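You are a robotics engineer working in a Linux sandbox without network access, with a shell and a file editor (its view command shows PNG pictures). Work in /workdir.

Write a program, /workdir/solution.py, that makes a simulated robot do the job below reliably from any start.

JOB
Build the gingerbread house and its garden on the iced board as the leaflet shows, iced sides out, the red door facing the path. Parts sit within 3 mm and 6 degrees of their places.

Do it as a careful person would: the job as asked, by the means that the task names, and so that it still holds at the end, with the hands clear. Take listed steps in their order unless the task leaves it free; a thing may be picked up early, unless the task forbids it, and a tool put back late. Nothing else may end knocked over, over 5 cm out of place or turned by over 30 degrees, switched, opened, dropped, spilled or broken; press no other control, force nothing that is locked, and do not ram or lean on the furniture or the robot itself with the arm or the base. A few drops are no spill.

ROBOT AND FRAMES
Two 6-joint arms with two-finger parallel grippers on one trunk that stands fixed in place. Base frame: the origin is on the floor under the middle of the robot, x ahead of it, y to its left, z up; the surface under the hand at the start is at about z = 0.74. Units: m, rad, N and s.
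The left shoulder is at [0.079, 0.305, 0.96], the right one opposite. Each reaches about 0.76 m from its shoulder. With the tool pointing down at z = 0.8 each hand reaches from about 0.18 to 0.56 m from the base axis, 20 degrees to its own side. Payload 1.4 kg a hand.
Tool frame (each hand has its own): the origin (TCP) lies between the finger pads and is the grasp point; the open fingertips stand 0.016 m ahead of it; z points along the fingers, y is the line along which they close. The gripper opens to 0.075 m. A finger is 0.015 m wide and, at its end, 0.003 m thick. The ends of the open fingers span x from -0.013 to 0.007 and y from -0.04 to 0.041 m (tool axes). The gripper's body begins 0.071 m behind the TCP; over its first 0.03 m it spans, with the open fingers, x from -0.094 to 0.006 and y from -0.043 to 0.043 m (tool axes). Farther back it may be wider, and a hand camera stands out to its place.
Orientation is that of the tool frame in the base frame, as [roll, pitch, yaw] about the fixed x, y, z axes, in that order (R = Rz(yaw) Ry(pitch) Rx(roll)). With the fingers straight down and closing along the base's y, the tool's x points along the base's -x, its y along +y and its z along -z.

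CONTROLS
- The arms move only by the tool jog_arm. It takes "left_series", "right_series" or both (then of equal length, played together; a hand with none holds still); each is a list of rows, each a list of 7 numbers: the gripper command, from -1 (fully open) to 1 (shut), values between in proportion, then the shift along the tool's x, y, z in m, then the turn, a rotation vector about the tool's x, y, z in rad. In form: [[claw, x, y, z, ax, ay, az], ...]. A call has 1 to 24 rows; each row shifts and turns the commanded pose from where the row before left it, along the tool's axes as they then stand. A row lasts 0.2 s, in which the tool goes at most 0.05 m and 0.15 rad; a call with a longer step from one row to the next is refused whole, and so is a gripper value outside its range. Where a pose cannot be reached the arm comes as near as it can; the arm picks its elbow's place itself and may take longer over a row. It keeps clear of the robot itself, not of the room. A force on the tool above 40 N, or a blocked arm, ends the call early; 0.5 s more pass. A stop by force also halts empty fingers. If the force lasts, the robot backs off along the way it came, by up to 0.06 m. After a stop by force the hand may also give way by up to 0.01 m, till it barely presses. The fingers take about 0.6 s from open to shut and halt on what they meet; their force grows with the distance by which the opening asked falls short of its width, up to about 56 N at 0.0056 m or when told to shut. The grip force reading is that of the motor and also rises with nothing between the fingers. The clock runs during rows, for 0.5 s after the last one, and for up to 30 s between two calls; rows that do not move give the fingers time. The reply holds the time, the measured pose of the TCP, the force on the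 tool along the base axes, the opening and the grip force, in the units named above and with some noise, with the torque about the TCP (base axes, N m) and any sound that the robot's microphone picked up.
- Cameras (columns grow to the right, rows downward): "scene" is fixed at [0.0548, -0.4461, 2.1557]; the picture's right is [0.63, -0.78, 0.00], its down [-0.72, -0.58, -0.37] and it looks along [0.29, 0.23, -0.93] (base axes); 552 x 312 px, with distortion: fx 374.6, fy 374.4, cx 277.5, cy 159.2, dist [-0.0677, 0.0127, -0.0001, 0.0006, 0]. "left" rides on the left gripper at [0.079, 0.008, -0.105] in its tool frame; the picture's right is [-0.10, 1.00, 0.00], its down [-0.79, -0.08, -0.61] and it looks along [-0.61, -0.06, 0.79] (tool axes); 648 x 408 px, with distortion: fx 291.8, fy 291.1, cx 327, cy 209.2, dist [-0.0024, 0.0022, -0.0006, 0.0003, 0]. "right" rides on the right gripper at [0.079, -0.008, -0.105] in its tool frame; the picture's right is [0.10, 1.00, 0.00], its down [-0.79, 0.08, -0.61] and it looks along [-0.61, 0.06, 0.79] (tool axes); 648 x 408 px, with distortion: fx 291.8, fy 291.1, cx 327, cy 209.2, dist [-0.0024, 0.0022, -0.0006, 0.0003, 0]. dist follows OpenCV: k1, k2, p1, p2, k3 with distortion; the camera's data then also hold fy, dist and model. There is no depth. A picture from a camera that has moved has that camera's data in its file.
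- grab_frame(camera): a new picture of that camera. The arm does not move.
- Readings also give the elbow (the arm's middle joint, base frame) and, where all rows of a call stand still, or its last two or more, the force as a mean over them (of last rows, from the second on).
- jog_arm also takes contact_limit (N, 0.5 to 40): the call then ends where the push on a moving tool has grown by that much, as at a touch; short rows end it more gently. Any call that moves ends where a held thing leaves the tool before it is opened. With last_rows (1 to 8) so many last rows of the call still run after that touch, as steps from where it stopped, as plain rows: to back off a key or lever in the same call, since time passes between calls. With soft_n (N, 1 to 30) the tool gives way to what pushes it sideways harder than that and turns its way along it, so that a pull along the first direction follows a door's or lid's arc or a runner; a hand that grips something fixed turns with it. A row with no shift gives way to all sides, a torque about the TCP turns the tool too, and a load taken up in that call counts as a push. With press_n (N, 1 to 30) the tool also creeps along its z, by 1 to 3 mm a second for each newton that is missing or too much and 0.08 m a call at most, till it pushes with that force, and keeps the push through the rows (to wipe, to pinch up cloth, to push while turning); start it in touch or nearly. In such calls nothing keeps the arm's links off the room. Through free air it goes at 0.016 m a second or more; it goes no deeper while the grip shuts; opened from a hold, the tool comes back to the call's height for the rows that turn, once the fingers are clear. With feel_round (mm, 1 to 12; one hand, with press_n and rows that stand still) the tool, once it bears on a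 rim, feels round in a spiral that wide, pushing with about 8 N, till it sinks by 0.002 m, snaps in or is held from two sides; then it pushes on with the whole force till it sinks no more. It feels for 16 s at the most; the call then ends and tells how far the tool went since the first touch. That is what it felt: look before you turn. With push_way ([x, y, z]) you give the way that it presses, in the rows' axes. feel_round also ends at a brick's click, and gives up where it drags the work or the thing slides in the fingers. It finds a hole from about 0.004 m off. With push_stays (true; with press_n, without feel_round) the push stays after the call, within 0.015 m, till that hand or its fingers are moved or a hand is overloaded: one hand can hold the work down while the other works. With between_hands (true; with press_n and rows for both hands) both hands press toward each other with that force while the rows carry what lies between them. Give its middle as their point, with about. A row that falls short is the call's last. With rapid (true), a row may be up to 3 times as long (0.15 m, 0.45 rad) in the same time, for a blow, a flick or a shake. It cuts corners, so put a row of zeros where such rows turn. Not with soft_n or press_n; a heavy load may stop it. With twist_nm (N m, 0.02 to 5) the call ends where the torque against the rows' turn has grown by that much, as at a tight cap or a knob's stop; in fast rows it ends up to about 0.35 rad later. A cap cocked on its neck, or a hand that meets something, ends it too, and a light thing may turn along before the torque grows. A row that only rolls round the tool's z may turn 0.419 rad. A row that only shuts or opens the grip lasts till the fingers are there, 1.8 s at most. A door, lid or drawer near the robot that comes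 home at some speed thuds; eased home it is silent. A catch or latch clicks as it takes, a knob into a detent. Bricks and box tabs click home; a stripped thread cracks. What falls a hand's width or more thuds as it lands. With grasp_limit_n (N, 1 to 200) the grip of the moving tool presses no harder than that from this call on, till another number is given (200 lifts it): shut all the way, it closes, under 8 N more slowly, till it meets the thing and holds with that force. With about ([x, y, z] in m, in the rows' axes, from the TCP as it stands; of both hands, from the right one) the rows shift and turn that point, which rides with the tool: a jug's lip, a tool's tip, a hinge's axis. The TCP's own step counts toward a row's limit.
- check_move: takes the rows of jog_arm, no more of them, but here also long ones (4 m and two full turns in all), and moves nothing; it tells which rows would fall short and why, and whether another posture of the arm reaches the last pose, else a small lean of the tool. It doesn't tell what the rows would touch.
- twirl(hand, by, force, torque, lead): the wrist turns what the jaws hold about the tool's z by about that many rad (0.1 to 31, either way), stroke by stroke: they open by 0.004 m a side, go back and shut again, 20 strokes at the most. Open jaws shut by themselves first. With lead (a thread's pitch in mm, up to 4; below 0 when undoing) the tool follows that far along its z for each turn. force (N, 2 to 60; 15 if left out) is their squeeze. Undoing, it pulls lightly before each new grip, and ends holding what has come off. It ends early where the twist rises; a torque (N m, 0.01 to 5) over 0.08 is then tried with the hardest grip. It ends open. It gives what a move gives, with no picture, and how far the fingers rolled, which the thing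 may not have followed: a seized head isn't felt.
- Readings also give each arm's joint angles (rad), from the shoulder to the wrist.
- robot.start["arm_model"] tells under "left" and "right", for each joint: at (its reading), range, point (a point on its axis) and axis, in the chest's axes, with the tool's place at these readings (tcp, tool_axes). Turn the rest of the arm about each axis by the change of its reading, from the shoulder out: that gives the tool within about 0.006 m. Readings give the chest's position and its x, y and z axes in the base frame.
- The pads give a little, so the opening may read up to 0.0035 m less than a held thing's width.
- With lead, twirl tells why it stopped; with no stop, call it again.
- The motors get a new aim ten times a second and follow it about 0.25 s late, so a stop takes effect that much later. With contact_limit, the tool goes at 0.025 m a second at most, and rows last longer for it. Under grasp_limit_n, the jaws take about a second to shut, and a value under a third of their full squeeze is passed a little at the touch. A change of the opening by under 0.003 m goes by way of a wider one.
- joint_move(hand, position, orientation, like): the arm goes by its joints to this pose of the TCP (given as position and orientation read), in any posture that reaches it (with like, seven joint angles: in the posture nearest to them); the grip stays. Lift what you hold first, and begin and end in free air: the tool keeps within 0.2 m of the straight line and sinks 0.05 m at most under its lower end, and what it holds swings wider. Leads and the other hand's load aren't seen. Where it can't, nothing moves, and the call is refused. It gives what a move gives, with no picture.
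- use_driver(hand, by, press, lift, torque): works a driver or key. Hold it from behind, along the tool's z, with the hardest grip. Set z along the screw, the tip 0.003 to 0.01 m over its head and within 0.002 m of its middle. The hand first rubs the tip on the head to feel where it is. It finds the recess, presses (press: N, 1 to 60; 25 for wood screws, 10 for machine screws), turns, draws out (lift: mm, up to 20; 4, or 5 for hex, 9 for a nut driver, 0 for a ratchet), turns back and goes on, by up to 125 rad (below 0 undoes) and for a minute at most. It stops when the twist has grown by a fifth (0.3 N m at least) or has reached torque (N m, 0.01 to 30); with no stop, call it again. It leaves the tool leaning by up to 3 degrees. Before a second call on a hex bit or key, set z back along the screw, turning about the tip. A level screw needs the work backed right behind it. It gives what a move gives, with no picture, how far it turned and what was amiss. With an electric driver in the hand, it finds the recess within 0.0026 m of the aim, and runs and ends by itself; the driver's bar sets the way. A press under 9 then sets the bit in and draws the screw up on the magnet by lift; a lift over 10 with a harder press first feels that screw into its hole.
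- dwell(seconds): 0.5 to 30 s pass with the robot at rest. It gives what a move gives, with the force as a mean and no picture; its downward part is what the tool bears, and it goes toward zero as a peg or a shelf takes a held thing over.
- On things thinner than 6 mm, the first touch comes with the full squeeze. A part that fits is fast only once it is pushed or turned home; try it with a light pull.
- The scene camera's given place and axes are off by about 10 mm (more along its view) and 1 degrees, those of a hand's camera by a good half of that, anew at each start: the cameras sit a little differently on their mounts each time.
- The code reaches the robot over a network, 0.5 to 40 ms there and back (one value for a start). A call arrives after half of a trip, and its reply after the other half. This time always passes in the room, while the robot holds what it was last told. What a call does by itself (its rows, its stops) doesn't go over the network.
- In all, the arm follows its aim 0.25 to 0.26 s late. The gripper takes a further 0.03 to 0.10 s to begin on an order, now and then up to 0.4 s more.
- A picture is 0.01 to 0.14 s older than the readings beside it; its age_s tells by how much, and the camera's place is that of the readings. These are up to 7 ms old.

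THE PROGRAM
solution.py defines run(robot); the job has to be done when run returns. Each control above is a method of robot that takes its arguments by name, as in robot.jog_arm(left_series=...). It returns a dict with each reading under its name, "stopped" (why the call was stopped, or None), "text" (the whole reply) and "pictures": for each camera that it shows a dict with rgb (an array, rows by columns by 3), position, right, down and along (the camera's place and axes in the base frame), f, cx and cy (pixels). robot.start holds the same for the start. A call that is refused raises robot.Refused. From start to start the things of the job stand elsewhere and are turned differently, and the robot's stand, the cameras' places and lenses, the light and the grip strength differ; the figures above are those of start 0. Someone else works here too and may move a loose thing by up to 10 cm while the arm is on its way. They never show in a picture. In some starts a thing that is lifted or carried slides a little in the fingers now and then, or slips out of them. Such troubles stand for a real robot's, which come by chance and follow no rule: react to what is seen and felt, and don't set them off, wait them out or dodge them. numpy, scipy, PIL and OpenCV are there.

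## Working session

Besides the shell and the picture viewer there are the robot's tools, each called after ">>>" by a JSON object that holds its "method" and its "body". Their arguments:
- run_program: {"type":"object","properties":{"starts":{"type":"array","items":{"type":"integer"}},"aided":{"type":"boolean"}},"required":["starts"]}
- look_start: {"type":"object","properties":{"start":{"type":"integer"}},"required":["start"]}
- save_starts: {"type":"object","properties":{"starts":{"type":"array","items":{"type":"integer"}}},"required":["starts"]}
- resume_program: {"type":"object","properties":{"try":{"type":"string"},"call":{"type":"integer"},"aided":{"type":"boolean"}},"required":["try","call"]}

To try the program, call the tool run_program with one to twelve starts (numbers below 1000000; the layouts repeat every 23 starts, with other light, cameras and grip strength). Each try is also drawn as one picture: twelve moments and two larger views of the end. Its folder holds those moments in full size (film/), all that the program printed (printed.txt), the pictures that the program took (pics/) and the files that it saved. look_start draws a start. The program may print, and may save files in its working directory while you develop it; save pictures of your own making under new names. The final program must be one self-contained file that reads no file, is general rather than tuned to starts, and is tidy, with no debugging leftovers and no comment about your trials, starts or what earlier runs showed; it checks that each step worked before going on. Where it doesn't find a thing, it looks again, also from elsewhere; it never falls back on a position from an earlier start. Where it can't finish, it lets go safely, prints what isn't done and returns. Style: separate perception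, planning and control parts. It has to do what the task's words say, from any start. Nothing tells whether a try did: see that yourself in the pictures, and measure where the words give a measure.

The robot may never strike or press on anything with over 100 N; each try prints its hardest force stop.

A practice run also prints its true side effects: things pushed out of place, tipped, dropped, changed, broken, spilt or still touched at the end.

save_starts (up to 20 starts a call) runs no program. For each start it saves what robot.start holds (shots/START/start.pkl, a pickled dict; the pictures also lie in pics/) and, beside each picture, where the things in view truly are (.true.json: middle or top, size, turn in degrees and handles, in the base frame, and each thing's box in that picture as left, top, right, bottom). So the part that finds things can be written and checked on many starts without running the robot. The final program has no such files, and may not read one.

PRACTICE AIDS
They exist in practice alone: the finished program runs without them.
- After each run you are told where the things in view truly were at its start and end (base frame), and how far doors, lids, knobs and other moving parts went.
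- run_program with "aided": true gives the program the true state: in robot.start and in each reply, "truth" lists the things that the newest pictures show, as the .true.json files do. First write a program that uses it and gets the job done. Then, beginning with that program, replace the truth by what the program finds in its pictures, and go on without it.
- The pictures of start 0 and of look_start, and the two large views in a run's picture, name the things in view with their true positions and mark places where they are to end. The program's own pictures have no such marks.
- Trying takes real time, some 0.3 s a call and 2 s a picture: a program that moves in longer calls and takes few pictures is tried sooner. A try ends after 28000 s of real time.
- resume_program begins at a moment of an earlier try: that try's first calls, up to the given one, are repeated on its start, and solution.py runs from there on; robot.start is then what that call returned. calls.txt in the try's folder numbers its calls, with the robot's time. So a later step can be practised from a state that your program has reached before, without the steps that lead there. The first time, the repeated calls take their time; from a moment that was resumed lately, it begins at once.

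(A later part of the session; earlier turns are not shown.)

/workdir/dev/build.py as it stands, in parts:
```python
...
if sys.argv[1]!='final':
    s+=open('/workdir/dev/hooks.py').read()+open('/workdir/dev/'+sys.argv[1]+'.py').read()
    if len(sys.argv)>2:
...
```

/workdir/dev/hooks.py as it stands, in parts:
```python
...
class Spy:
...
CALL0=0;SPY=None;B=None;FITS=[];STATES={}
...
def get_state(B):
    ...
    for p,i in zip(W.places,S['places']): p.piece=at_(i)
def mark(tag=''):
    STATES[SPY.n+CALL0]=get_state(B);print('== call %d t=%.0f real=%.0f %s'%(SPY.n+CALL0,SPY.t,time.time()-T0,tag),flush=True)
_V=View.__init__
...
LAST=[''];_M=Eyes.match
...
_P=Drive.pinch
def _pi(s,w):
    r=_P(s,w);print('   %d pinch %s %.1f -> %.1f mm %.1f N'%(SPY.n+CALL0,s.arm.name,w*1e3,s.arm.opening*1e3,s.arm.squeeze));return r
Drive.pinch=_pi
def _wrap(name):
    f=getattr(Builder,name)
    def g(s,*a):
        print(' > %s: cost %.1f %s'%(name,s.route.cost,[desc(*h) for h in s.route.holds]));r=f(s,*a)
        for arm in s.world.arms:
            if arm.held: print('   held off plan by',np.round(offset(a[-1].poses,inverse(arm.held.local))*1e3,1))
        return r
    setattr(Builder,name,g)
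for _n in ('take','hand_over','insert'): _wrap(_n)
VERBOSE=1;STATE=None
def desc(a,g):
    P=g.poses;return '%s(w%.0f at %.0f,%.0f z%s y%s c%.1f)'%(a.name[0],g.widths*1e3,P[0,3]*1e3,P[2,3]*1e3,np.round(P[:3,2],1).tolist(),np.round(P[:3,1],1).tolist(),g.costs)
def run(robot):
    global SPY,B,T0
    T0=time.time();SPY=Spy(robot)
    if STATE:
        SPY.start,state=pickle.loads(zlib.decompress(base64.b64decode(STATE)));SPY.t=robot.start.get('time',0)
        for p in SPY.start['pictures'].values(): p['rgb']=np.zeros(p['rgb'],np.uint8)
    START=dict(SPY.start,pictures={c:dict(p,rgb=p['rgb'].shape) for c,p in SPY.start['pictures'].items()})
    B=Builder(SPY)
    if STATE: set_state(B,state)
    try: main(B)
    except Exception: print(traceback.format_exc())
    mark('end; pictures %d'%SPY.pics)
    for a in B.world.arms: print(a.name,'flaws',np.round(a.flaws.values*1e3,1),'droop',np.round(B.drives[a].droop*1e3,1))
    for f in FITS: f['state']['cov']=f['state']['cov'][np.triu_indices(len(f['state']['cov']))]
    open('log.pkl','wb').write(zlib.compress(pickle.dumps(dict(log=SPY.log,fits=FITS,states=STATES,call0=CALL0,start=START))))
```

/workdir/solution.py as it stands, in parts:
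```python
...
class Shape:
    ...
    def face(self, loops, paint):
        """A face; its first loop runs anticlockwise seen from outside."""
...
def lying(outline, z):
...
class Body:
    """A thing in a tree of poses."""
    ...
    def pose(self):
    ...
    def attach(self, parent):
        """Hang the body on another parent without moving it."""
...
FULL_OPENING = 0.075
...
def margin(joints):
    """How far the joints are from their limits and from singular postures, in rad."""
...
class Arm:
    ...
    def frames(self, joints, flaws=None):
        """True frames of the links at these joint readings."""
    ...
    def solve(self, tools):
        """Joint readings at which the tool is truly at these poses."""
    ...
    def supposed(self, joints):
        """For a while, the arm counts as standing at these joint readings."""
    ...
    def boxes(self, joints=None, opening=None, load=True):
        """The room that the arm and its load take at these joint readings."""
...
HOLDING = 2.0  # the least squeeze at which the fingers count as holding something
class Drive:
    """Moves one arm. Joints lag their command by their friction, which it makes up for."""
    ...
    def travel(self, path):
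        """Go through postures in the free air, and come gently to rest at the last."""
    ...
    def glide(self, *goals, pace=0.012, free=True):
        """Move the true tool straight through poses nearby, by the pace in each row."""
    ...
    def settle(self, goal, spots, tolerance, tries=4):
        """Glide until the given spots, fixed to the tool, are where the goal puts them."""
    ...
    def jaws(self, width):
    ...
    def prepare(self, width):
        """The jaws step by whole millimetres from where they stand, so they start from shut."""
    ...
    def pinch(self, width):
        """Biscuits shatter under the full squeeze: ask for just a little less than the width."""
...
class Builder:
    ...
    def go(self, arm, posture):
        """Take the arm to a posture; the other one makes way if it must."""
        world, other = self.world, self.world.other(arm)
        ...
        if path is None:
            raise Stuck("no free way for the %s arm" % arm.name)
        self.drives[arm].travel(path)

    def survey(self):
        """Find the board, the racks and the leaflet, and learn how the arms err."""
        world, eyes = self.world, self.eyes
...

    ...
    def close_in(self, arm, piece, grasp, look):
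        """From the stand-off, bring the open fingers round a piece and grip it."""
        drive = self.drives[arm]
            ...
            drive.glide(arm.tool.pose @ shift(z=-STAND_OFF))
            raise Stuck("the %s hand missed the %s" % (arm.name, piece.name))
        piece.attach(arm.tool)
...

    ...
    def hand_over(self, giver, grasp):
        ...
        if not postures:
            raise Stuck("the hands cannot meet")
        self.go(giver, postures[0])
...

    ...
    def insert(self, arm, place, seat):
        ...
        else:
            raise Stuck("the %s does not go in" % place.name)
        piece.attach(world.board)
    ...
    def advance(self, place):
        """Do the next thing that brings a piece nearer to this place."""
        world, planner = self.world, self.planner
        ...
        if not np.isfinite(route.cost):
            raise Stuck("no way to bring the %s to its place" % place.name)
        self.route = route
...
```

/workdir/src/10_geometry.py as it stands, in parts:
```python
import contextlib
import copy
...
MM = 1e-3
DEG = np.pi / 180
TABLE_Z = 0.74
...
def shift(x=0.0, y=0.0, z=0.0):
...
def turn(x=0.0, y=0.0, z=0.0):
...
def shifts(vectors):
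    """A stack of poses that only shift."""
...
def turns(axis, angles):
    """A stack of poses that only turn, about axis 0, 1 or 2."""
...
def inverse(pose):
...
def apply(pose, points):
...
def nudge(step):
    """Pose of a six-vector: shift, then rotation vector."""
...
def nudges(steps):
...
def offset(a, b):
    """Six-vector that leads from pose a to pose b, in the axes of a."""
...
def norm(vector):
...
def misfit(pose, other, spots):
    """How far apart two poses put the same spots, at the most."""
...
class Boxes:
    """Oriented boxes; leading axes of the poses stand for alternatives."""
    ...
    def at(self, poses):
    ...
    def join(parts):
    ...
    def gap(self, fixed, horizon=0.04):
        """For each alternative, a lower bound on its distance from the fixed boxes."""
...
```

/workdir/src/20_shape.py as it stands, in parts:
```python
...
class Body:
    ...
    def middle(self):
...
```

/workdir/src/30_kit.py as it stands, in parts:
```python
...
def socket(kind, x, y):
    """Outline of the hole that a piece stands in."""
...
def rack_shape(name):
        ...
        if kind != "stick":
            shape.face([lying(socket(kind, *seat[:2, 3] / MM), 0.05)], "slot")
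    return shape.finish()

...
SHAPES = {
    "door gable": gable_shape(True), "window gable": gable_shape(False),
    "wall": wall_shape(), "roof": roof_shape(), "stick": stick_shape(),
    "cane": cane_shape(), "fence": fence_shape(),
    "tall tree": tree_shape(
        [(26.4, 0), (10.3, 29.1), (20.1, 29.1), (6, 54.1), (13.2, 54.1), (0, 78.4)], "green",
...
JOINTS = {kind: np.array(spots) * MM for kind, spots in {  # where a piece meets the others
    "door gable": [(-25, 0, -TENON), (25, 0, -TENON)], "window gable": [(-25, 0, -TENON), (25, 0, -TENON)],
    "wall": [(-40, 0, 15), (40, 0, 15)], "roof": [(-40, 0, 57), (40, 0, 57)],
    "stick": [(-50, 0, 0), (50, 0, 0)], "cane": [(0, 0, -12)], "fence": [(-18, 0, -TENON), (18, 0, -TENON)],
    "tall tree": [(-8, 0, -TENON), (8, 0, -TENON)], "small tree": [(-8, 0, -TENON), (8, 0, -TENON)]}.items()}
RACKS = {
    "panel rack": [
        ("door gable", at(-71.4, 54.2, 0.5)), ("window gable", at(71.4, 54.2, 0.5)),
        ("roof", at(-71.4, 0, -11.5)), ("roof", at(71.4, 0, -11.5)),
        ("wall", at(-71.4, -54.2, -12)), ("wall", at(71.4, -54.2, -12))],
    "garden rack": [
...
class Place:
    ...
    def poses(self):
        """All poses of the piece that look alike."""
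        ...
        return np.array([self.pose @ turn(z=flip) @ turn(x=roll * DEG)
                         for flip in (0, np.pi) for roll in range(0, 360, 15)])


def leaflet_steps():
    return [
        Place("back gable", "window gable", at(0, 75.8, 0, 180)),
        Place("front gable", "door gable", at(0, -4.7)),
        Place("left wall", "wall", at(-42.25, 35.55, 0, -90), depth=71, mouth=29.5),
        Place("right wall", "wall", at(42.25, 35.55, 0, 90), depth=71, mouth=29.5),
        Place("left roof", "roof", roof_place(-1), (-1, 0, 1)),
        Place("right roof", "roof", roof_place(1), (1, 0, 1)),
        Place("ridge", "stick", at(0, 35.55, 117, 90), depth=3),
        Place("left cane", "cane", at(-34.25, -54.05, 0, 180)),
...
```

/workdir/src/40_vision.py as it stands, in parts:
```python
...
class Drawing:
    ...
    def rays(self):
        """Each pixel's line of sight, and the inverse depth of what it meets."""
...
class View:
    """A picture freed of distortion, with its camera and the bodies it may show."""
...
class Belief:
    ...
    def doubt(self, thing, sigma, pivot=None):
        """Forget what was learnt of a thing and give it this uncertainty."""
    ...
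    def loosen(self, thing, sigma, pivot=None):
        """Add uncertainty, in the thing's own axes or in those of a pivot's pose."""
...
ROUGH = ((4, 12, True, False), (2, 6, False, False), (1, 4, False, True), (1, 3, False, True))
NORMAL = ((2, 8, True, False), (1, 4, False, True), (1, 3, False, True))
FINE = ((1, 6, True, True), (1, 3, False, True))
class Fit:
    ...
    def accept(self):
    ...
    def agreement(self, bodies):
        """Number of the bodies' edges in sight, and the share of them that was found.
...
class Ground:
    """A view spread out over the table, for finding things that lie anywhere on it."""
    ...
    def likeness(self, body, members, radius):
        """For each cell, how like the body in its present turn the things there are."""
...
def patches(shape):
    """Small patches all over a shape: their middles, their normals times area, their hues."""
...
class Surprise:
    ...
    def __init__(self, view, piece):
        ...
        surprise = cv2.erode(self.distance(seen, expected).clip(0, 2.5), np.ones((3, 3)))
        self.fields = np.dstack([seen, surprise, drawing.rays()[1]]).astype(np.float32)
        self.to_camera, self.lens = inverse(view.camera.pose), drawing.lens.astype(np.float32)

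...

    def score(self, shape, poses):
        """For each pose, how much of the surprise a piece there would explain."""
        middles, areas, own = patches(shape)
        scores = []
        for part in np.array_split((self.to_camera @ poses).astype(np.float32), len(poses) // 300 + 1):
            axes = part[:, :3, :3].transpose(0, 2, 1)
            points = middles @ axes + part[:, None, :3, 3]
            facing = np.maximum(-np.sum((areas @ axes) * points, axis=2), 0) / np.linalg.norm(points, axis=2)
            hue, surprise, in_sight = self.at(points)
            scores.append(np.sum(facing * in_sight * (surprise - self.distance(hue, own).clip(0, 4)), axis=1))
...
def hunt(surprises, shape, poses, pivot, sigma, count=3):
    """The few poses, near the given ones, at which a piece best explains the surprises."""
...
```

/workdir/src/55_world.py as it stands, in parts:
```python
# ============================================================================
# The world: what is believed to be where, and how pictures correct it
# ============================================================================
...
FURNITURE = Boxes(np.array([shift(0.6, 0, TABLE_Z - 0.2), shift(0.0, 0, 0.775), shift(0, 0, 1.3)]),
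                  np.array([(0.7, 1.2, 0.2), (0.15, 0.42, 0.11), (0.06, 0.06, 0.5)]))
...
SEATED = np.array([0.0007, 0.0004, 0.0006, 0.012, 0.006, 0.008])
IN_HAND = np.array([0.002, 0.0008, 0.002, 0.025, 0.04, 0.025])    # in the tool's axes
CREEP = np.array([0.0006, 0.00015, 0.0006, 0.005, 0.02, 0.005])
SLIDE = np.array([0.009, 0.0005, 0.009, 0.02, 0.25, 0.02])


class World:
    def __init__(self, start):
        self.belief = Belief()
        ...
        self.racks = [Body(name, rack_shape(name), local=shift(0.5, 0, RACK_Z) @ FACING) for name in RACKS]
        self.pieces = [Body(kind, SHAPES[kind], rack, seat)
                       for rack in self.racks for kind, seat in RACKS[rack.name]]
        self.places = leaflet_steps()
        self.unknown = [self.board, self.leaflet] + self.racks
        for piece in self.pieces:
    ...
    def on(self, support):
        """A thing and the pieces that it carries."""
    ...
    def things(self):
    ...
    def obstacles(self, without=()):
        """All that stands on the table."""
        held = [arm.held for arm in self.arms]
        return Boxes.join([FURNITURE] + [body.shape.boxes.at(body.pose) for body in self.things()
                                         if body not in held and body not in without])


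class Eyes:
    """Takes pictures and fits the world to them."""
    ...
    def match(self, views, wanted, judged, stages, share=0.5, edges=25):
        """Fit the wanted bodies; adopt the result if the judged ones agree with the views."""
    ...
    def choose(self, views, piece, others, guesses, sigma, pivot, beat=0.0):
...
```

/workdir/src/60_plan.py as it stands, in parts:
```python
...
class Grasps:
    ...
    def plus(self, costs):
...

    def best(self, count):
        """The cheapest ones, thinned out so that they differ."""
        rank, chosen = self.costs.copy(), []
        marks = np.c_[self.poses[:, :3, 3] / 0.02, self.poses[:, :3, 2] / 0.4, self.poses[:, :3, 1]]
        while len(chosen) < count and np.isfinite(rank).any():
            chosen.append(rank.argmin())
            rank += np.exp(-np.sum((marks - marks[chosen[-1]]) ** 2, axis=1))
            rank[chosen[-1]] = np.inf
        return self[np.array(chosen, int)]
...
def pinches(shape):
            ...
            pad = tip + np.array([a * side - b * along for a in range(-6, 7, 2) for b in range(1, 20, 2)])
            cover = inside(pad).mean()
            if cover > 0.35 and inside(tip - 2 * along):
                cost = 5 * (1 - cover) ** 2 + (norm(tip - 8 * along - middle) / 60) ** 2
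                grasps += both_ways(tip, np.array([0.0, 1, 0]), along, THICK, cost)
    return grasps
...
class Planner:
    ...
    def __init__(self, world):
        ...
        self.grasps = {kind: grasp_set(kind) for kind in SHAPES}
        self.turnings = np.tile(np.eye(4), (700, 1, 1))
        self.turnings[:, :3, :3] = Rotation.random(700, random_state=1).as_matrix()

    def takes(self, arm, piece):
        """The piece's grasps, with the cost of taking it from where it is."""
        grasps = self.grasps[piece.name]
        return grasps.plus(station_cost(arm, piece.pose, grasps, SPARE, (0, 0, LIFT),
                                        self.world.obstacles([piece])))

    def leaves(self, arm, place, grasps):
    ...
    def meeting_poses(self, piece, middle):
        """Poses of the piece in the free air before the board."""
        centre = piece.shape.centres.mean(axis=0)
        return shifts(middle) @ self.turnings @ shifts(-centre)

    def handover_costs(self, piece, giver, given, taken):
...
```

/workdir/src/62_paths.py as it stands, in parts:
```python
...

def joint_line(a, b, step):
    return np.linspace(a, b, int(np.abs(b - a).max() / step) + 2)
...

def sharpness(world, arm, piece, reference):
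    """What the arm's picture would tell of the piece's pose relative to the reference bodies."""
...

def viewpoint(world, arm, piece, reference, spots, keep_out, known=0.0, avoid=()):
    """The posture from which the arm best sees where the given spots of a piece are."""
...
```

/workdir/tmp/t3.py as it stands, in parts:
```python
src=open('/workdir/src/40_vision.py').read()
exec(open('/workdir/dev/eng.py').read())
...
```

View /workdir/tmp/a.png

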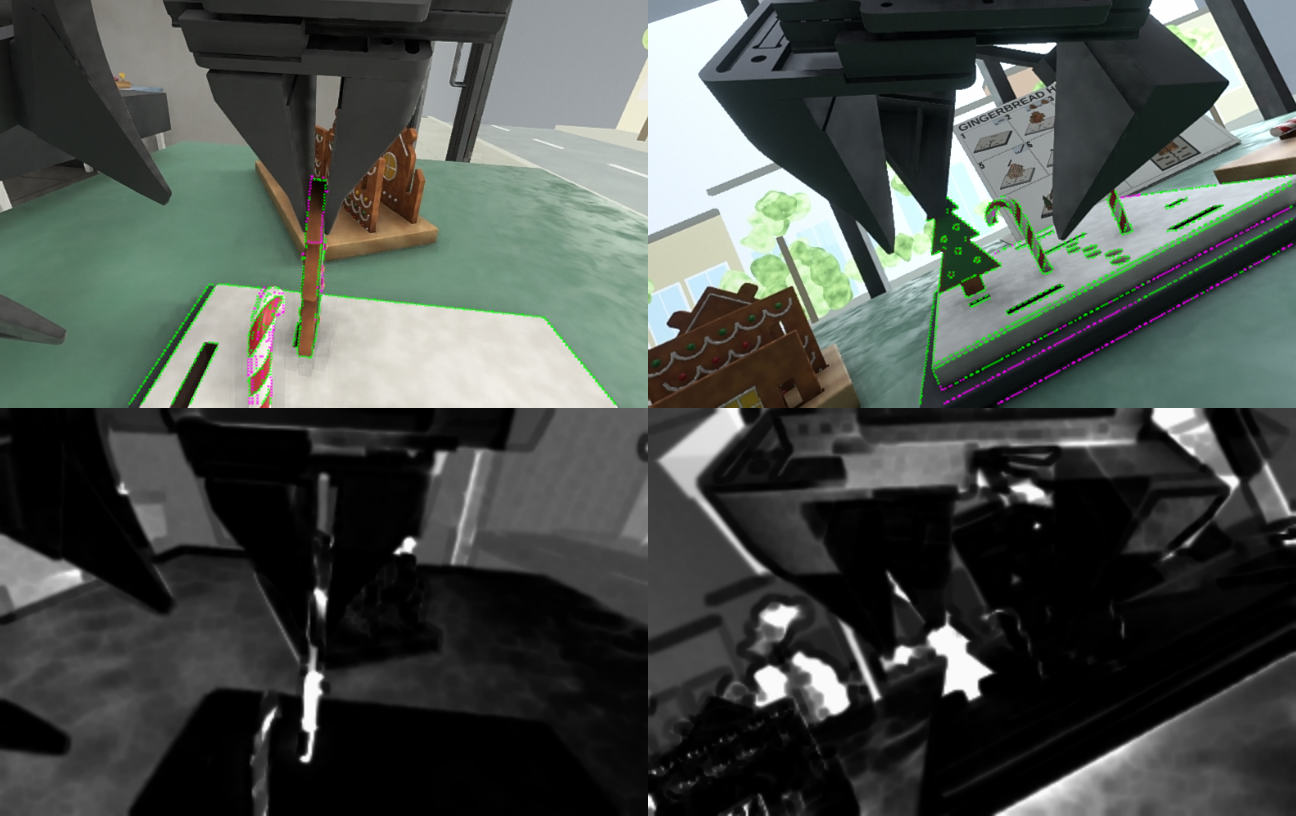

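```bash
cd /workdir; python3 - <<'E'
p='src/40_vision.py';s=open(p).read()
s=s.replace('''        scores = []
        for part in np.array_split((self.to_camera @ poses).astype(np.float32), len(poses) // 300 + 1):
''','''        poses, scores = (self.to_camera @ poses).astype(np.float32), []
        areas = areas * np.sum(poses[0, :3, 3] ** 2)
        for part in np.array_split(poses, len(poses) // 300 + 1):
''')
s=s.replace("axis=2), 0) / np.linalg.norm(points, axis=2)\n","axis=2), 0) / np.sum(points ** 2, axis=2) ** 1.5\n")
s=s.replace('''        self.fields = np.dstack([seen, surprise, drawing.rays()[1]]).astype(np.float32)
''','''        self.rays, nearness = drawing.rays()
        self.fields = np.dstack([seen, surprise, nearness]).astype(np.float32)
''')
s=s.replace('''    def score(self, shape, poses):''','''    def blobs(self, shape, count=2):
        """Points on the known things, behind the largest surprises in the colours of a piece."""
        hue, surprise, nearness = np.split(self.fields, (3, 4), axis=2)
        points = apply(inverse(self.to_camera), self.rays / np.maximum(nearness, 0.8))
        on_table = np.all((points > np.r_[Ground.LOW, 0.7]) & (points < np.r_[Ground.HIGH, 0.9]), axis=2)
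        unlike = np.min([self.distance(hue, own) for own in patches(shape)[2][::8]], axis=0)
        weights = (on_table * np.maximum(surprise[..., 0] - unlike - 0.7, 0))
        chosen = np.flatnonzero(weights)
        if len(chosen) == 0:
            return []
        points, weights = points.reshape(-1, 3)[chosen], (weights / nearness[..., 0] ** 2).ravel()[chosen]
        seeds, radius, found = points[::len(points) // 300 + 1], 0.5 * np.ptp(shape.corners, axis=0).max(), []
        near = np.linalg.norm(seeds[:, None] - points, axis=2) < radius
        while len(found) < count and weights.any():
            members = near[np.argmax(near @ weights)]
            found.append(np.average(points[members], axis=0, weights=weights[members] + 1e-9))
            weights = weights * ~members
        return found

    def score(self, shape, poses):''')
open(p,'w').write(s)

p='src/55_world.py';s=open(p).read()
s=s.replace('''SLIDE = np.array([0.009, 0.0005, 0.009, 0.02, 0.25, 0.02])
''','''SLIDE = np.array([0.009, 0.0005, 0.009, 0.02, 0.25, 0.02])
STRAY = np.array([0.005, 0.005, 0.005, 0.1, 0.1, 0.1])
TURNINGS = nudges(np.c_[np.zeros((700, 3)), Rotation.random(700, random_state=1).as_rotvec()])
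UNSEEN = Boxes(shift(0.55, 0, 0.78)[None], np.array([(0.3, 0.75, 0.1)]))  # where things not yet found may be
''')
s=s.replace('''        return Boxes.join([FURNITURE] + [body.shape.boxes.at(body.pose) for body in self.things()
                                         if body not in held and body not in without])
''','''        boxes = [body.shape.boxes.at(body.pose) for body in self.things()
                 if body not in held and body not in without]
        return Boxes.join([FURNITURE] + boxes + [UNSEEN] * any(
            body in self.unknown for body in [self.board] + self.racks))

    def lose(self, piece):
        piece.attach(None)
        if piece not in self.unknown:
            self.unknown.append(piece)
        for place in self.places:
            if place.piece is piece:
                place.piece = None
''')
s=s.replace('''        self.pieces = [Body(kind, SHAPES[kind], rack, seat)
                       for rack in self.racks for kind, seat in RACKS[rack.name]]
''','''        self.pieces = [Body(kind, SHAPES[kind], rack, seat)
                       for rack in self.racks for kind, seat in RACKS[rack.name]]
        self.homes = {piece: (piece.parent, piece.local) for piece in self.pieces}
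''')
s+='''
    def find_stray(self, views, piece):
        """Search the views for a piece that lies or leans somewhere."""
        world, shape, rng = self.world, piece.shape, np.random.default_rng(0)
        surprises = self.surprises(views, piece)
        rack, seat = world.homes[piece]
        flat = np.concatenate([turns(2, np.arange(0, 360, 10) * DEG) @ turn(x=k * 90 * DEG) for k in (-1, 1)])
        eye, was = views[0].camera.pose[:3, 3], piece.pose
        world.unknown.remove(piece)
        for spot in surprises[0].blobs(shape):
            upward = (eye - spot) / (eye - spot)[2]
            lying_ = spot + 0.004 * upward + rng.normal(0, (0.012, 0.012, 0.003), (50, 1, 3))
            leaning = spot + rng.uniform(0, 0.05, (8, 700, 1)) * upward + rng.normal(0, 0.01, (8, 700, 3))
            guesses = [pose for middles, turnings in ((lying_, flat), (leaning, TURNINGS)) for pose in hunt(
                surprises, shape, (shifts(middles) @ turnings @ shifts(-shape.middle)).reshape(-1, 4, 4),
                shifts(spot), STRAY * 1.5)]
            if self.choose(views, piece, [], guesses + [rack.pose @ seat, was], STRAY, None, 15):
                return True
        world.unknown.append(piece)
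        return False
'''
open(p,'w').write(s)

p='src/60_plan.py';s=open(p).read()
s=s.replace('''        self.turnings = np.tile(np.eye(4), (700, 1, 1))
        self.turnings[:, :3, :3] = Rotation.random(700, random_state=1).as_matrix()
''','')
s=s.replace('''        centre = piece.shape.centres.mean(axis=0)
        return shifts(middle) @ self.turnings @ shifts(-centre)
''','''        return shifts(middle) @ TURNINGS @ shifts(-piece.shape.middle)
''')
s=s.replace('''            cover = inside(pad).mean()
            if cover > 0.35 and inside(tip - 2 * along):
                cost = 5 * (1 - cover) ** 2 + (norm(tip - 8 * along - middle) / 60) ** 2
''','''            cover, after_slide = inside(pad).mean(), inside(pad + (0, 0, 15)).mean()
            if cover > 0.35 and inside(tip - 2 * along):
                cost = (5 * (1 - cover) ** 2 + 4 * (1 - after_slide) ** 4
                        + (norm(tip - 8 * along - middle) / 60) ** 2)
''')
s=s.replace('''    def best(self, count):
        """The cheapest ones, thinned out so that they differ."""
        rank, chosen = self.costs.copy(), []
        marks = np.c_[self.poses[:, :3, 3] / 0.02, self.poses[:, :3, 2] / 0.4, self.poses[:, :3, 1]]
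        while len(chosen) < count and np.isfinite(rank).any():
            chosen.append(rank.argmin())
            rank += np.exp(-np.sum((marks - marks[chosen[-1]]) ** 2, axis=1))
''','''    def likeness(self, pose):
        apart = (self.poses - pose)[:, :3, 1:] / (1, 0.4, 0.02)
        return np.exp(-np.sum(apart ** 2, axis=(1, 2)))

    def best(self, count):
        """The cheapest ones, thinned out so that they differ."""
        rank, chosen = self.costs.copy(), []
        while len(chosen) < count and np.isfinite(rank).any():
            chosen.append(rank.argmin())
            rank += self.likeness(self.poses[chosen[-1]])
''')
s=s.replace('''    def takes(self, arm, piece):
        """The piece's grasps, with the cost of taking it from where it is."""
        grasps = self.grasps[piece.name]
        return grasps.plus(station_cost(arm, piece.pose, grasps, SPARE, (0, 0, LIFT),
                                        self.world.obstacles([piece])))
''','''    def shun(self, piece, grasp):
        """Make grasps like one that failed less likely to be chosen."""
        grasps = self.grasps[piece.name]
        self.grasps[piece.name] = grasps.plus(2 * grasps.likeness(grasp.poses))

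    def way_out(self, piece):
        """The shift that frees a piece from where it is."""
        for place in self.world.places:
            if piece.parent is self.world.board and piece.name == place.kind and place.distance(piece) < 0.01:
                return self.world.board.pose[:3, :3] @ place.way * max(place.depth + HOVER, LIFT)
        return np.array([0, 0, LIFT])

    def takes(self, arm, piece):
        """The piece's grasps, with the cost of taking it from where it is."""
        grasps = self.grasps[piece.name]
        return grasps.plus(station_cost(arm, piece.pose, grasps, SPARE, self.way_out(piece),
                                        self.world.obstacles([piece])))
''')
open(p,'w').write(s)

p='src/30_kit.py';s=open(p).read()
s=s.replace('''                         for flip in (0, np.pi) for roll in range(0, 360, 15)])
''','''                         for flip in (0, np.pi) for roll in range(0, 360, 15)])

    def distance(self, piece):
        """How far the middle of a piece on the board is from where it belongs."""
        return misfit(piece.local, self.pose, piece.shape.middle)

    def holds(self, piece):
        turned = norm(offset(self.pose, piece.local)[3:])
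        if self.kind == "stick":
            turned = np.arccos(min(abs(self.pose[:3, 0] @ piece.local[:3, 0]), 1))
        return self.distance(piece) < 0.003 and turned < 6 * DEG
''')
s=s.replace('''            shape.face([lying(socket(kind, *seat[:2, 3] / MM), 0.05)], "slot")
''','''            shape.face([lying(socket(kind, *seat[:2, 3] / MM), 0.05)], "slot")
''')
open(p,'w').write(s)

p='src/62_paths.py';s=open(p).read()
s=s.replace('''def joint_line(''','''def look_out(world, arm, tool, support):
    """A posture over a tool pose, high enough to miss these things even if they were moved."""
    top = max(apply(body.pose, body.shape.corners)[:, 2].max() for body in world.on(support))
    layer = Boxes(shift(0.5, 0, top - 0.2)[None], np.array([(0.6, 1.0, 0.2)]))
    joints = arm.solve(tool)
    postures = np.array([joints] + detours(arm, joints))
    moved = np.linalg.norm(arm.frames(postures)[-1][:, :3, 3] - tool[:3, 3], axis=1)
    merit = (np.minimum(arm.boxes(postures).gap(layer), 0.012) - 0.05 * moved
             + np.minimum(arm.boxes(postures).gap(world.obstacles()), 0.015)
             + 0.1 * np.minimum(margin(postures), 0.05))
    return postures[merit.argmax()]


def joint_line(''')
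s=s.replace('''def sharpness(''','''def overviews(world, arm, spot, distance, count=3):
    """Easy postures, high over the table, from which the hand sees a spot from different sides."""
    tools = looking_at(arm, spot, (distance, distance + 0.08))
    postures = arm.solve(tools)
    eyes = (tools @ arm.camera.local)[:, :3, 3]
    rank = (0.3 * np.abs(postures - REST).sum(axis=1) - np.minimum(margin(postures), 0.4)
            + 3 * np.linalg.norm(eyes - spot, axis=1))
    rank[(tools[:, 2, 3] < 0.92) | (margin(postures) < 0.05)] = np.inf
    able = np.flatnonzero(np.isfinite(rank))
    if len(able):
        rank[able[arm.boxes(postures[able]).gap(world.obstacles()) < 0.02]] = np.inf
    chosen = []
    while len(chosen) < count and np.isfinite(rank).any():
        chosen.append(rank.argmin())
        rank[np.linalg.norm(eyes - eyes[chosen[-1]], axis=1) < 0.12] = np.inf
    return list(postures[chosen])


def sharpness(''')
s=s.replace("keep_out, known=0.0, avoid=()):","keep_out, known, avoid):")
open(p,'w').write(s)
E
cat > src/80_task.py <<'E'


# ============================================================================
# The task
# ============================================================================

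PADS = np.array([(0, 0, 0.012), (0.007, 0, -0.02), (-0.03, 0, -0.02)])
NUDGED = np.array([0.002, 0.002, 0, 0, 0, 0.01])
SHIFTED = 0.004  # a thing that is found this far off calls for a new plan


class Builder:
    def __init__(self, robot):
        self.start = robot.start
        self.world = World(robot.start)
        self.eyes = Eyes(robot, self.world)
        self.planner = Planner(self.world)
        self.drives = {arm: Drive(robot, self.world, arm) for arm in self.world.arms}
        self.poor_posts = []

    # Getting about

    def go(self, arm, posture):
        """Take the arm to a posture; the other one makes way if it must."""
        world, other = self.world, self.world.other(arm)
        in_the_way = arm.boxes(posture).gap(other.boxes()) < 0.02 and not other.held
        path = None if in_the_way else find_path(world, arm, posture)
        if path is None and np.abs(other.joints - REST).max() > 0.1:
            aside = find_path(world, other, REST)
            if aside is not None:
                self.drives[other].travel(aside)
            path = find_path(world, arm, posture)
        if path is None:
            raise Stuck("no free way for the %s arm" % arm.name)
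        self.drives[arm].travel(path)

    def tour(self, spot, distance, arms=None):
        """Yield one view of a spot after another, each from somewhere else."""
        world = self.world
        for arm in arms or sorted(world.arms, key=lambda arm: -arm.side * spot[1]):
            for posture in overviews(world, arm, spot, distance) if arm.held is None else ():
                with contextlib.suppress(Stuck):
                    self.go(arm, posture)
                    if arm.opening < 0.06:
                        self.drives[arm].jaws(FULL_OPENING)
                    yield self.eyes.view(arm)

    # Finding things

    def survey(self):
        """Find the board, the racks and the leaflet, and learn how the arms err."""
        world, eyes = self.world, self.eyes
        overhead = View(self.start["pictures"]["scene"], world.overhead, [])
        for body in [world.board] + world.racks + [world.leaflet]:
            eyes.find(overhead, body)
        for arm in world.arms:
            eyes.calibrate(arm, arm.sight)
        for arm in world.arms[::-1]:
            self.locate(world.board, [arm])
            for rack in world.racks:
                if rack in world.unknown or rack.pose[1, 3] * arm.side > 0:
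                    self.locate(rack)
            self.go(arm, REST)
        if world.leaflet in world.unknown:
            eyes.find(eyes.view(), world.leaflet)

    def locate(self, body, arms=None):
        """Measure the board or a rack with a hand's camera; if it is not there, search for it."""
        world, eyes, members = self.world, self.eyes, self.world.on(body)
        if body not in world.unknown:
            for view in itertools.islice(self.tour(body.middle, 0.3, arms), 2):
                if eyes.match([view], members, members, ROUGH, 0.6, 80) or eyes.find(view, body):
                    return
        for arm in world.arms:
            self.go(arm, REST)
        spots = [(0.5, y, TABLE_Z) for y in (0, 0.33, -0.33)]
        if eyes.find(eyes.view(), body):
            spots.insert(0, body.middle)
        for spot in spots:
            for view in itertools.islice(self.tour(np.array(spot), 0.33), 2):
                if eyes.find(view, body):
                    return
        raise Stuck("the %s is nowhere to be seen" % body.name)

    def search(self, piece):
        """Find a piece that has fallen or been moved."""
        world, eyes = self.world, self.eyes
        below = np.r_[piece.middle[:2], TABLE_Z]
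        for spot in [below] + [np.array((0.45, y, TABLE_Z)) for y in (0, 0.33, -0.33)]:
            for view in itertools.islice(self.tour(spot, 0.28), 3):
                standing_ = [body for body in world.things() if body is not world.leaflet]
                eyes.match([view], standing_, standing_, NORMAL)
                if eyes.find_stray([view], piece):
                    return
        raise Stuck("the %s is nowhere to be seen" % piece.name)

    def sees(self, arm, piece, stages, share=0.5):
        """Measure a piece that is to be taken, along with what it stands on."""
        world, support = self.world, piece.parent
        members = world.on(support) if support else [piece]
        if support in world.racks:
            world.belief.loosen(support, NUDGED)
        return self.eyes.match([self.eyes.view(arm)], members, members, stages, share)

    def watch(self, arm, others, tools):
        """Post the free hand where it sees the arm's piece at the last of these tool poses."""
        world, piece, watcher = self.world, arm.held, self.world.other(arm)
        keep_out = Boxes.join([arm.boxes()] + [arm.boxes(arm.solve(tool)) for tool in tools])
        with arm.supposed(arm.solve(tools[-1])):
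            postures = viewpoint(world, watcher, piece, others, JOINTS[piece.name], keep_out,
                                 0.1 * sharpness(world, arm, piece, others), self.poor_posts)
        for posture in postures[:8]:
            path = find_path(world, watcher, posture)
            if path is not None:
                self.drives[watcher].travel(path)
                if watcher.opening < 0.06:
                    self.drives[watcher].jaws(FULL_OPENING)
                return [arm, watcher]
        return [arm]

    def track(self, piece, cameras, others, stages):
        """Measure a held piece; tell whether it still is in the fingers as it was."""
        before = piece.local
        if not self.eyes.track([self.eyes.view(arm) for arm in cameras], piece, others, stages):
            self.poor_posts.append(cameras[-1].camera.pose[:3, 3])
            raise Stuck("the %s cannot be made out in the fingers" % piece.name)
        return misfit(inverse(before), inverse(piece.local), PADS) < SHIFTED

    # Taking and passing

    def close_in(self, arm, piece, grasp, look):
        """From the stand-off, bring the open fingers round a piece and grip it."""
        drive = self.drives[arm]
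        if not look(NORMAL):
            raise Stuck("the %s hand does not see the %s" % (arm.name, piece.name))
        drive.settle(piece.pose @ grasp.poses @ shift(z=-STAND_OFF), PADS, 0.002, 2)
        drive.glide(piece.pose @ grasp.poses @ shift(z=-0.003))
        if look(FINE):
            drive.settle(piece.pose @ grasp.poses, PADS, 0.0012)
            if drive.pinch(grasp.widths):
                return
            drive.jaws(grasp.openings)
        drive.glide(arm.tool.pose @ shift(z=-STAND_OFF))
        raise Stuck("the %s hand missed the %s" % (arm.name, piece.name))

    def hold(self, arm, piece, grasp):
        """The fingers have centred the piece between them."""
        aside = offset(grasp.poses, inverse(piece.pose) @ arm.tool.pose) * (1, 0, 1, 0, 1, 0)
        piece.parent, piece.local = arm.tool, inverse(grasp.poses @ nudge(aside))
        arm.held, arm.width = piece, float(grasp.widths)
        self.world.belief.doubt(piece, IN_HAND, arm.tool.pose)

    def let_go(self, arm):
        drive, arm.held = self.drives[arm], None
        drive.jaws(arm.width + LEEWAY)
        drive.glide(arm.tool.pose @ shift(z=-STAND_OFF), free=False)

    def approach(self, arm, piece, grasp):
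        """Go to the stand-off by way of a look-out; tell whether the piece still is where it was."""
        world, support, was = self.world, piece.parent, piece.pose
        self.go(arm, look_out(world, arm, was @ grasp.poses @ shift(z=-STAND_OFF), support or piece))
        self.drives[arm].prepare(grasp.openings)
        if not self.sees(arm, piece, NORMAL, 0.62) and support in world.racks:
            self.locate(support)
            self.drives[arm].prepare(grasp.openings)
        if misfit(was, piece.pose, piece.shape.corners) > 2 * SHIFTED:
            return False
        self.go(arm, arm.solve(piece.pose @ grasp.poses @ shift(z=-STAND_OFF)))
        return True

    def take(self, arm, piece, grasp):
        drive, way_out = self.drives[arm], self.planner.way_out(piece)
        if self.approach(arm, piece, grasp):
            self.close_in(arm, piece, grasp, lambda stages: self.sees(arm, piece, stages))
            self.hold(arm, piece, grasp)
            lifted = shifts(way_out) @ arm.tool.pose
            drive.glide(lifted, pace=0.006, free=False)
            drive.settle(lifted, PADS, 0.006, 2)

    def hand_over(self, giver, grasp):
        piece, taker, eyes = giver.held, self.world.other(giver), self.eyes
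        fingers = taker.fingers + giver.fingers
        postures = self.planner.meeting(giver, grasp)
        if not postures:
            raise Stuck("the hands cannot meet")
        self.go(giver, postures[0])
        if not self.track(piece, self.watch(giver, giver.fingers, [giver.tool.pose])[::-1][:1], fingers, NORMAL):
            return

        def look(stages):
            before = piece.local
            return (eyes.track([eyes.view(taker), eyes.view(giver)], piece, fingers, stages)
                    and misfit(inverse(before), inverse(piece.local), PADS) < SHIFTED)

        self.drives[taker].prepare(grasp.openings)
        self.go(taker, taker.solve(piece.pose @ grasp.poses @ shift(z=-STAND_OFF - 0.01)))
        self.close_in(taker, piece, grasp, look)
        self.hold(taker, piece, grasp)
        self.let_go(giver)

    # Putting in place

    def insert(self, arm, place, seat):
        """Bring the held piece over its place and try it lightly, again and again, until it sinks in."""
        world, drive, piece = self.world, self.drives[arm], arm.held
        board, built = world.board, world.on(world.board)

        def tool_at(height, aside=0.0):
            return board.pose @ shifts(place.way * height + aside) @ seat @ inverse(piece.local)

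        def misses():
            joints = JOINTS[piece.name]
            return apply(inverse(board.pose) @ piece.pose, joints) - apply(seat, joints)

        def height():
            return (misses() @ place.way).mean()

        def back_out(by):
            drive.glide(shifts(board.pose[:3, :3] @ place.way * 0.004) @ arm.tool.pose,
                        tool_at(height() + by), pace=0.007)

        hovers = arm.solve(np.array([tool_at(place.depth + gap) for gap in (0.04, 0.03, 0.02, 0.012)]))
        self.go(arm, hovers[np.argmax(np.minimum(margin(hovers), 0.05)
                                      + np.minimum(arm.boxes(hovers).gap(world.obstacles()), 0.005))])
        cameras = self.watch(arm, built, [tool_at(0), tool_at(0) @ shift(z=-STAND_OFF), tool_at(place.mouth)])
        if not self.track(piece, cameras, built, NORMAL):
            return
        drive.glide(tool_at(height()), tool_at(place.mouth + HOVER + 0.002), pace=0.006)
        steady, aside, blocks = self.track(piece, cameras, built, FINE), np.zeros(3), 0
        while steady and blocks < 30:
            self.note("hover", misses())
            level = height()
            aim = max(min(level, place.mouth + 0.004) - 0.011, -0.003)
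            drive.glide(tool_at(level, aside), tool_at(aim, aside), pace=0.004, free=False)
            self.note("peck", misses())
            blocked = height() > aim + 0.0045
            if height() < 0.003 or blocked and blocks % 2:
                steady = self.track(piece, cameras, built, FINE)
                self.note("seen", misses())
            if height() < 0.0016 + 0.0001 * min(blocks, 14):
                return self.release(arm, place, seat, cameras)
            if height() > aim + 0.0045:
                blocks += 1
                aside = np.clip(aside - 0.5 * (misses().mean(axis=0) - place.way * height()), -0.002, 0.002)
                back_out(HOVER)
            else:
                aside = 0 * aside
        back_out(place.depth + 2 * HOVER - height())
        if steady:
            self.poor_posts.append(cameras[-1].camera.pose[:3, 3])
            raise Stuck("the %s does not go in" % place.name)

    def release(self, arm, place, seat, cameras):
        piece = arm.held
        piece.attach(self.world.board)
        place.piece = piece
        self.let_go(arm)
        self.world.belief.doubt(piece, 2 * SEATED)
        self.check([self.eyes.view(camera) for camera in cameras])
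        self.note("placed", apply(piece.local, JOINTS[piece.name]) - apply(seat, JOINTS[piece.name]))

    def check(self, views):
        """Measure all that is built, and free each place whose piece is not in it."""
        world = self.world
        fit = self.eyes.fit(views, world.on(world.board), NORMAL)
        count, found = fit.agreement([world.board])
        if count < 80 or found < 0.5:
            return
        fit.accept()
        for place in world.places:
            if place.piece is not None:
                count, found = fit.agreement([place.piece])
                if count >= 60 and found < 0.33:
                    world.lose(place.piece)
                elif not place.holds(place.piece):
                    place.piece = None

    def note(self, word, misses):
        pass

    # The order of things

    def plan(self, place):
        """The cheapest route for a piece to this place, from where things are now."""
        world, planner = self.world, self.planner
        for arm in world.arms:
            if arm.held:
                return planner.route(arm.held, place, [(arm, Grasps([inverse(arm.held.local)], [arm.width], [0.0]))])
        placed = [other.piece for other in world.places]
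        free = [piece for piece in world.pieces if piece.name == place.kind and piece not in placed]
        free = [piece for piece in free if piece.parent not in world.racks] or free
        return min((planner.route(piece, place, [(arm, planner.takes(arm, piece)) for arm in world.arms])
                    for piece in free), key=lambda route: route.cost)

    def advance(self, place):
        """Do the next thing that brings a piece nearer to this place."""
        world = self.world
        for body in [world.board] + world.racks + world.pieces:
            if body in world.unknown:
                return self.search(body) if body in world.pieces else self.locate(body)
        route = self.route = self.plan(place)
        if not np.isfinite(route.cost):
            raise Stuck("no way to bring the %s to its place" % place.name)
        arm, grasp = route.holds[0]
        try:
            if arm.held is None:
                self.take(arm, route.piece, grasp)
            elif len(route.holds) > 1:
                grasp = route.holds[1][1]
                self.hand_over(arm, grasp)
            else:
                self.insert(arm, place, self.planner.leaves(arm, place, Grasps([grasp.poses], [arm.width], [0.0]))[1][0])
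        except Stuck:
            self.planner.shun(route.piece, grasp)
            raise

    def recover(self):
        """After a mishap, settle which hand holds what."""
        world = self.world
        for arm in world.arms:
            piece, other = arm.held, world.other(arm)
            if piece and arm.squeeze < HOLDING:
                arm.held = None
                if other.held is piece:
                    piece.attach(other.tool)
                else:
                    world.lose(piece)
        for arm in world.arms:
            if arm.held and arm.held.parent is not arm.tool:
                self.let_go(arm)

    def next_place(self):
        held = [arm.held.name for arm in self.world.arms if arm.held]
        return next((place for place in self.world.places
                     if place.piece is None and (not held or place.kind in held)), None)

    def inspect(self):
        """Look the finished work over from both sides."""
        for arm in self.world.arms:
            for view in itertools.islice(self.tour(self.world.board.middle, 0.28, [arm]), 1):
                self.check([view])
            self.go(arm, REST)

    def build(self):
        mishaps = collections.Counter()
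        self.survey()
        for _ in range(150):
            place = self.next_place()
            try:
                if place is not None:
                    self.advance(place)
                else:
                    self.inspect()
                    if self.next_place() is None:
                        return
            except Stuck as mishap:
                print("Trying again: %s." % mishap)
                mishaps[place] += 1
                self.recover()
                if mishaps[place] > 6:
                    return
E
sed -i 's/^import contextlib/import collections\nimport contextlib/' src/10_geometry.py
python3 - <<'E'
p='/workdir/dev/hooks.py';s=open(p).read()
a=s.index("def _wrap(name):");b=s.index("VERBOSE=1;STATE=None")
s=s[:a]+'''def _wrap(name):
    f=getattr(Builder,name)
    def g(s,*a):
        if name in('take','hand_over','insert'): print(' > %s %.1f %s'%(name,s.route.cost,' '.join(desc(*h) for h in s.route.holds[(name!='take'):3 if name=='take' else 2])))
        else: print(' > %s %s'%(name,a[0].name if a else ''))
        try: return f(s,*a)
        finally: mark('',True)
    setattr(Builder,name,g)
for _n in ('take','hand_over','insert','search','locate','inspect'): _wrap(_n)
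_T=Eyes.track
def _tr(s,views,piece,*a):
    l0=piece.local;n=len(FITS);r=_T(s,views,piece,*a);d=offset(inverse(l0),inverse(piece.local))*1e3
    if not r: print('   TRACK FAILED',LAST[0])
    elif norm(d[:3])>3 or norm(d[3:])>60: print('   SLID fit%d'%n,np.round(d).astype(int))
    return r
Eyes.track=_tr
_CH=Builder.check
def _ch(s,views):
    had=[p for p in s.world.places if p.piece];_CH(s,views)
    for p in had:
        if not p.piece: print('   UNPLACED',p.name,LAST[0])
Builder.check=_ch
'''+s[b:]
s=s.replace("""def mark(tag=''):
    STATES[SPY.n+CALL0]=get_state(B);print(""","""def mark(tag='',quiet=False):
    STATES[SPY.n+CALL0]=get_state(B)
    if not quiet: print(""")
s=s.replace("""    P=g.poses;return '%s(w%.0f at %.0f,%.0f z%s y%s c%.1f)'%(a.name[0],g.widths*1e3,P[0,3]*1e3,P[2,3]*1e3,np.round(P[:3,2],1).tolist(),np.round(P[:3,1],1).tolist(),g.costs)""",
"""    P=g.poses;v=lambda x:''.join('%+d'%round(10*c) for c in x);return '%s(w%.0f %.0f,%.0f z%s y%s c%.1f)'%(a.name[0],g.widths*1e3,P[0,3]*1e3,P[2,3]*1e3,v(P[:3,2]),v(P[:3,1]),g.costs)""")
s=s.replace("""    r=_P(s,w);print('   %d pinch""","""    r=_P(s,w)
    if not r or w>0.011 or not 3.5<s.arm.squeeze<11: print('   %d pinch""").replace("s.arm.squeeze));return r\nDrive.pinch","s.arm.squeeze))\n    return r\nDrive.pinch")
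s=s.replace("""    for a in B.world.arms: print(a.name,'flaws',np.round(a.flaws.values*1e3,1),'droop',np.round(B.drives[a].droop*1e3,1))
""","""    print('MISSING',[p.name for p in B.world.places if p.piece is None])
""")
s=s.replace("""    T0=time.time();SPY=Spy(robot)
""","""    T0=time.time();SPY=Spy(robot)
    import sys,io
    out=sys.stdout;buf=sys.stdout=io.StringIO()
    try: _run(robot)
    finally:
        sys.stdout=out;t=buf.getvalue();open('notes.txt','w').write(t)
        keep=[l[:150] for l in t.split('\\n') if any(w in l for w in ('Trying','SLID','UNPLACED','MISSING','!!','Error','end;','FAILED'))]
        print('\\n'.join(keep[:6]+keep[6:][-5:]))
def _run(robot):
    global B
""")
open(p,'w').write(s)
E
cat > dev/x1.py <<'E'
_RL=Builder.release
def _rl(s,arm,place,*a): _RL(s,arm,place,*a);mark(place.name)
Builder.release=_rl
def main(B):
    if STATE: B.survey=lambda:None
    B.build()
VERBOSE=0
E
python3 dev/build.py x1; python3 -m pyflakes solution.py 2>/dev/null | head; python3 tmp/k8.py all 2 12 13 22
```

```text
2576 lines
 2 [ 0.505 -0.1  ]  8.7:lr    0.6:l     7.4:lr   11.9:rlr   5.8:lr    5.3:l     2.6:r     1.0:r     1.1:r     0.5:r     0.3:r     1.6:r     1.6:r    12s
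12 [ 0.505 -0.05 ]  5.6:lr    0.6:l     2.9:r    15.0:rlr   2.6:r     7.3:lr    6.8:r    12.5:rlr  10.6:rlr   1.4:r     1.4:r     1.9:r     1.4:r    12s
13 [ 0.505 -0.05 ]  6.8:lr    0.5:l     7.7:lr   15.4:lr    5.6:lr    7.3:lr    3.5:r    12.5:rlr   1.0:r     0.7:r     0.3:r     1.8:r     1.5:r    11s
22 [ 0.505 -0.1  ]  6.5:lr    0.7:l     2.6:r    14.6:rlr   2.7:r     4.7:l     5.8:r     1.0:r     0.8:r     0.6:r     0.3:r     1.6:r     1.4:r    7s
```

```bash
cd /workdir; ls; ls src dev; wc -l src/*.py; ls runs | tail -8
```

```text
dev
pics
runs
shots
solution.py
src
start0
tmp
dev:
D.json
base.py
bot.py
build.py
eng.py
ex1.py
ex2.py
ex3.py
ex4.py
fit.py
hooks.py
kit0.py
kit1.py
layouts.py
lib.py
pic.py
plot.py
replay.py
view.py
x1.py
x2.py
x3.py
x4.py

src:
10_geometry.py
20_shape.py
30_kit.py
40_vision.py
50_arm.py
55_world.py
60_plan.py
62_paths.py
70_motion.py
80_task.py
   159 src/10_geometry.py
   203 src/20_shape.py
   288 src/30_kit.py
   591 src/40_vision.py
   195 src/50_arm.py
   171 src/55_world.py
   247 src/60_plan.py
   129 src/62_paths.py
    99 src/70_motion.py
   361 src/80_task.py
  2443 total
031_start2
032_start2
033_start2
034_start2
035_start2
036_start2
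037_start13
037_start2
```

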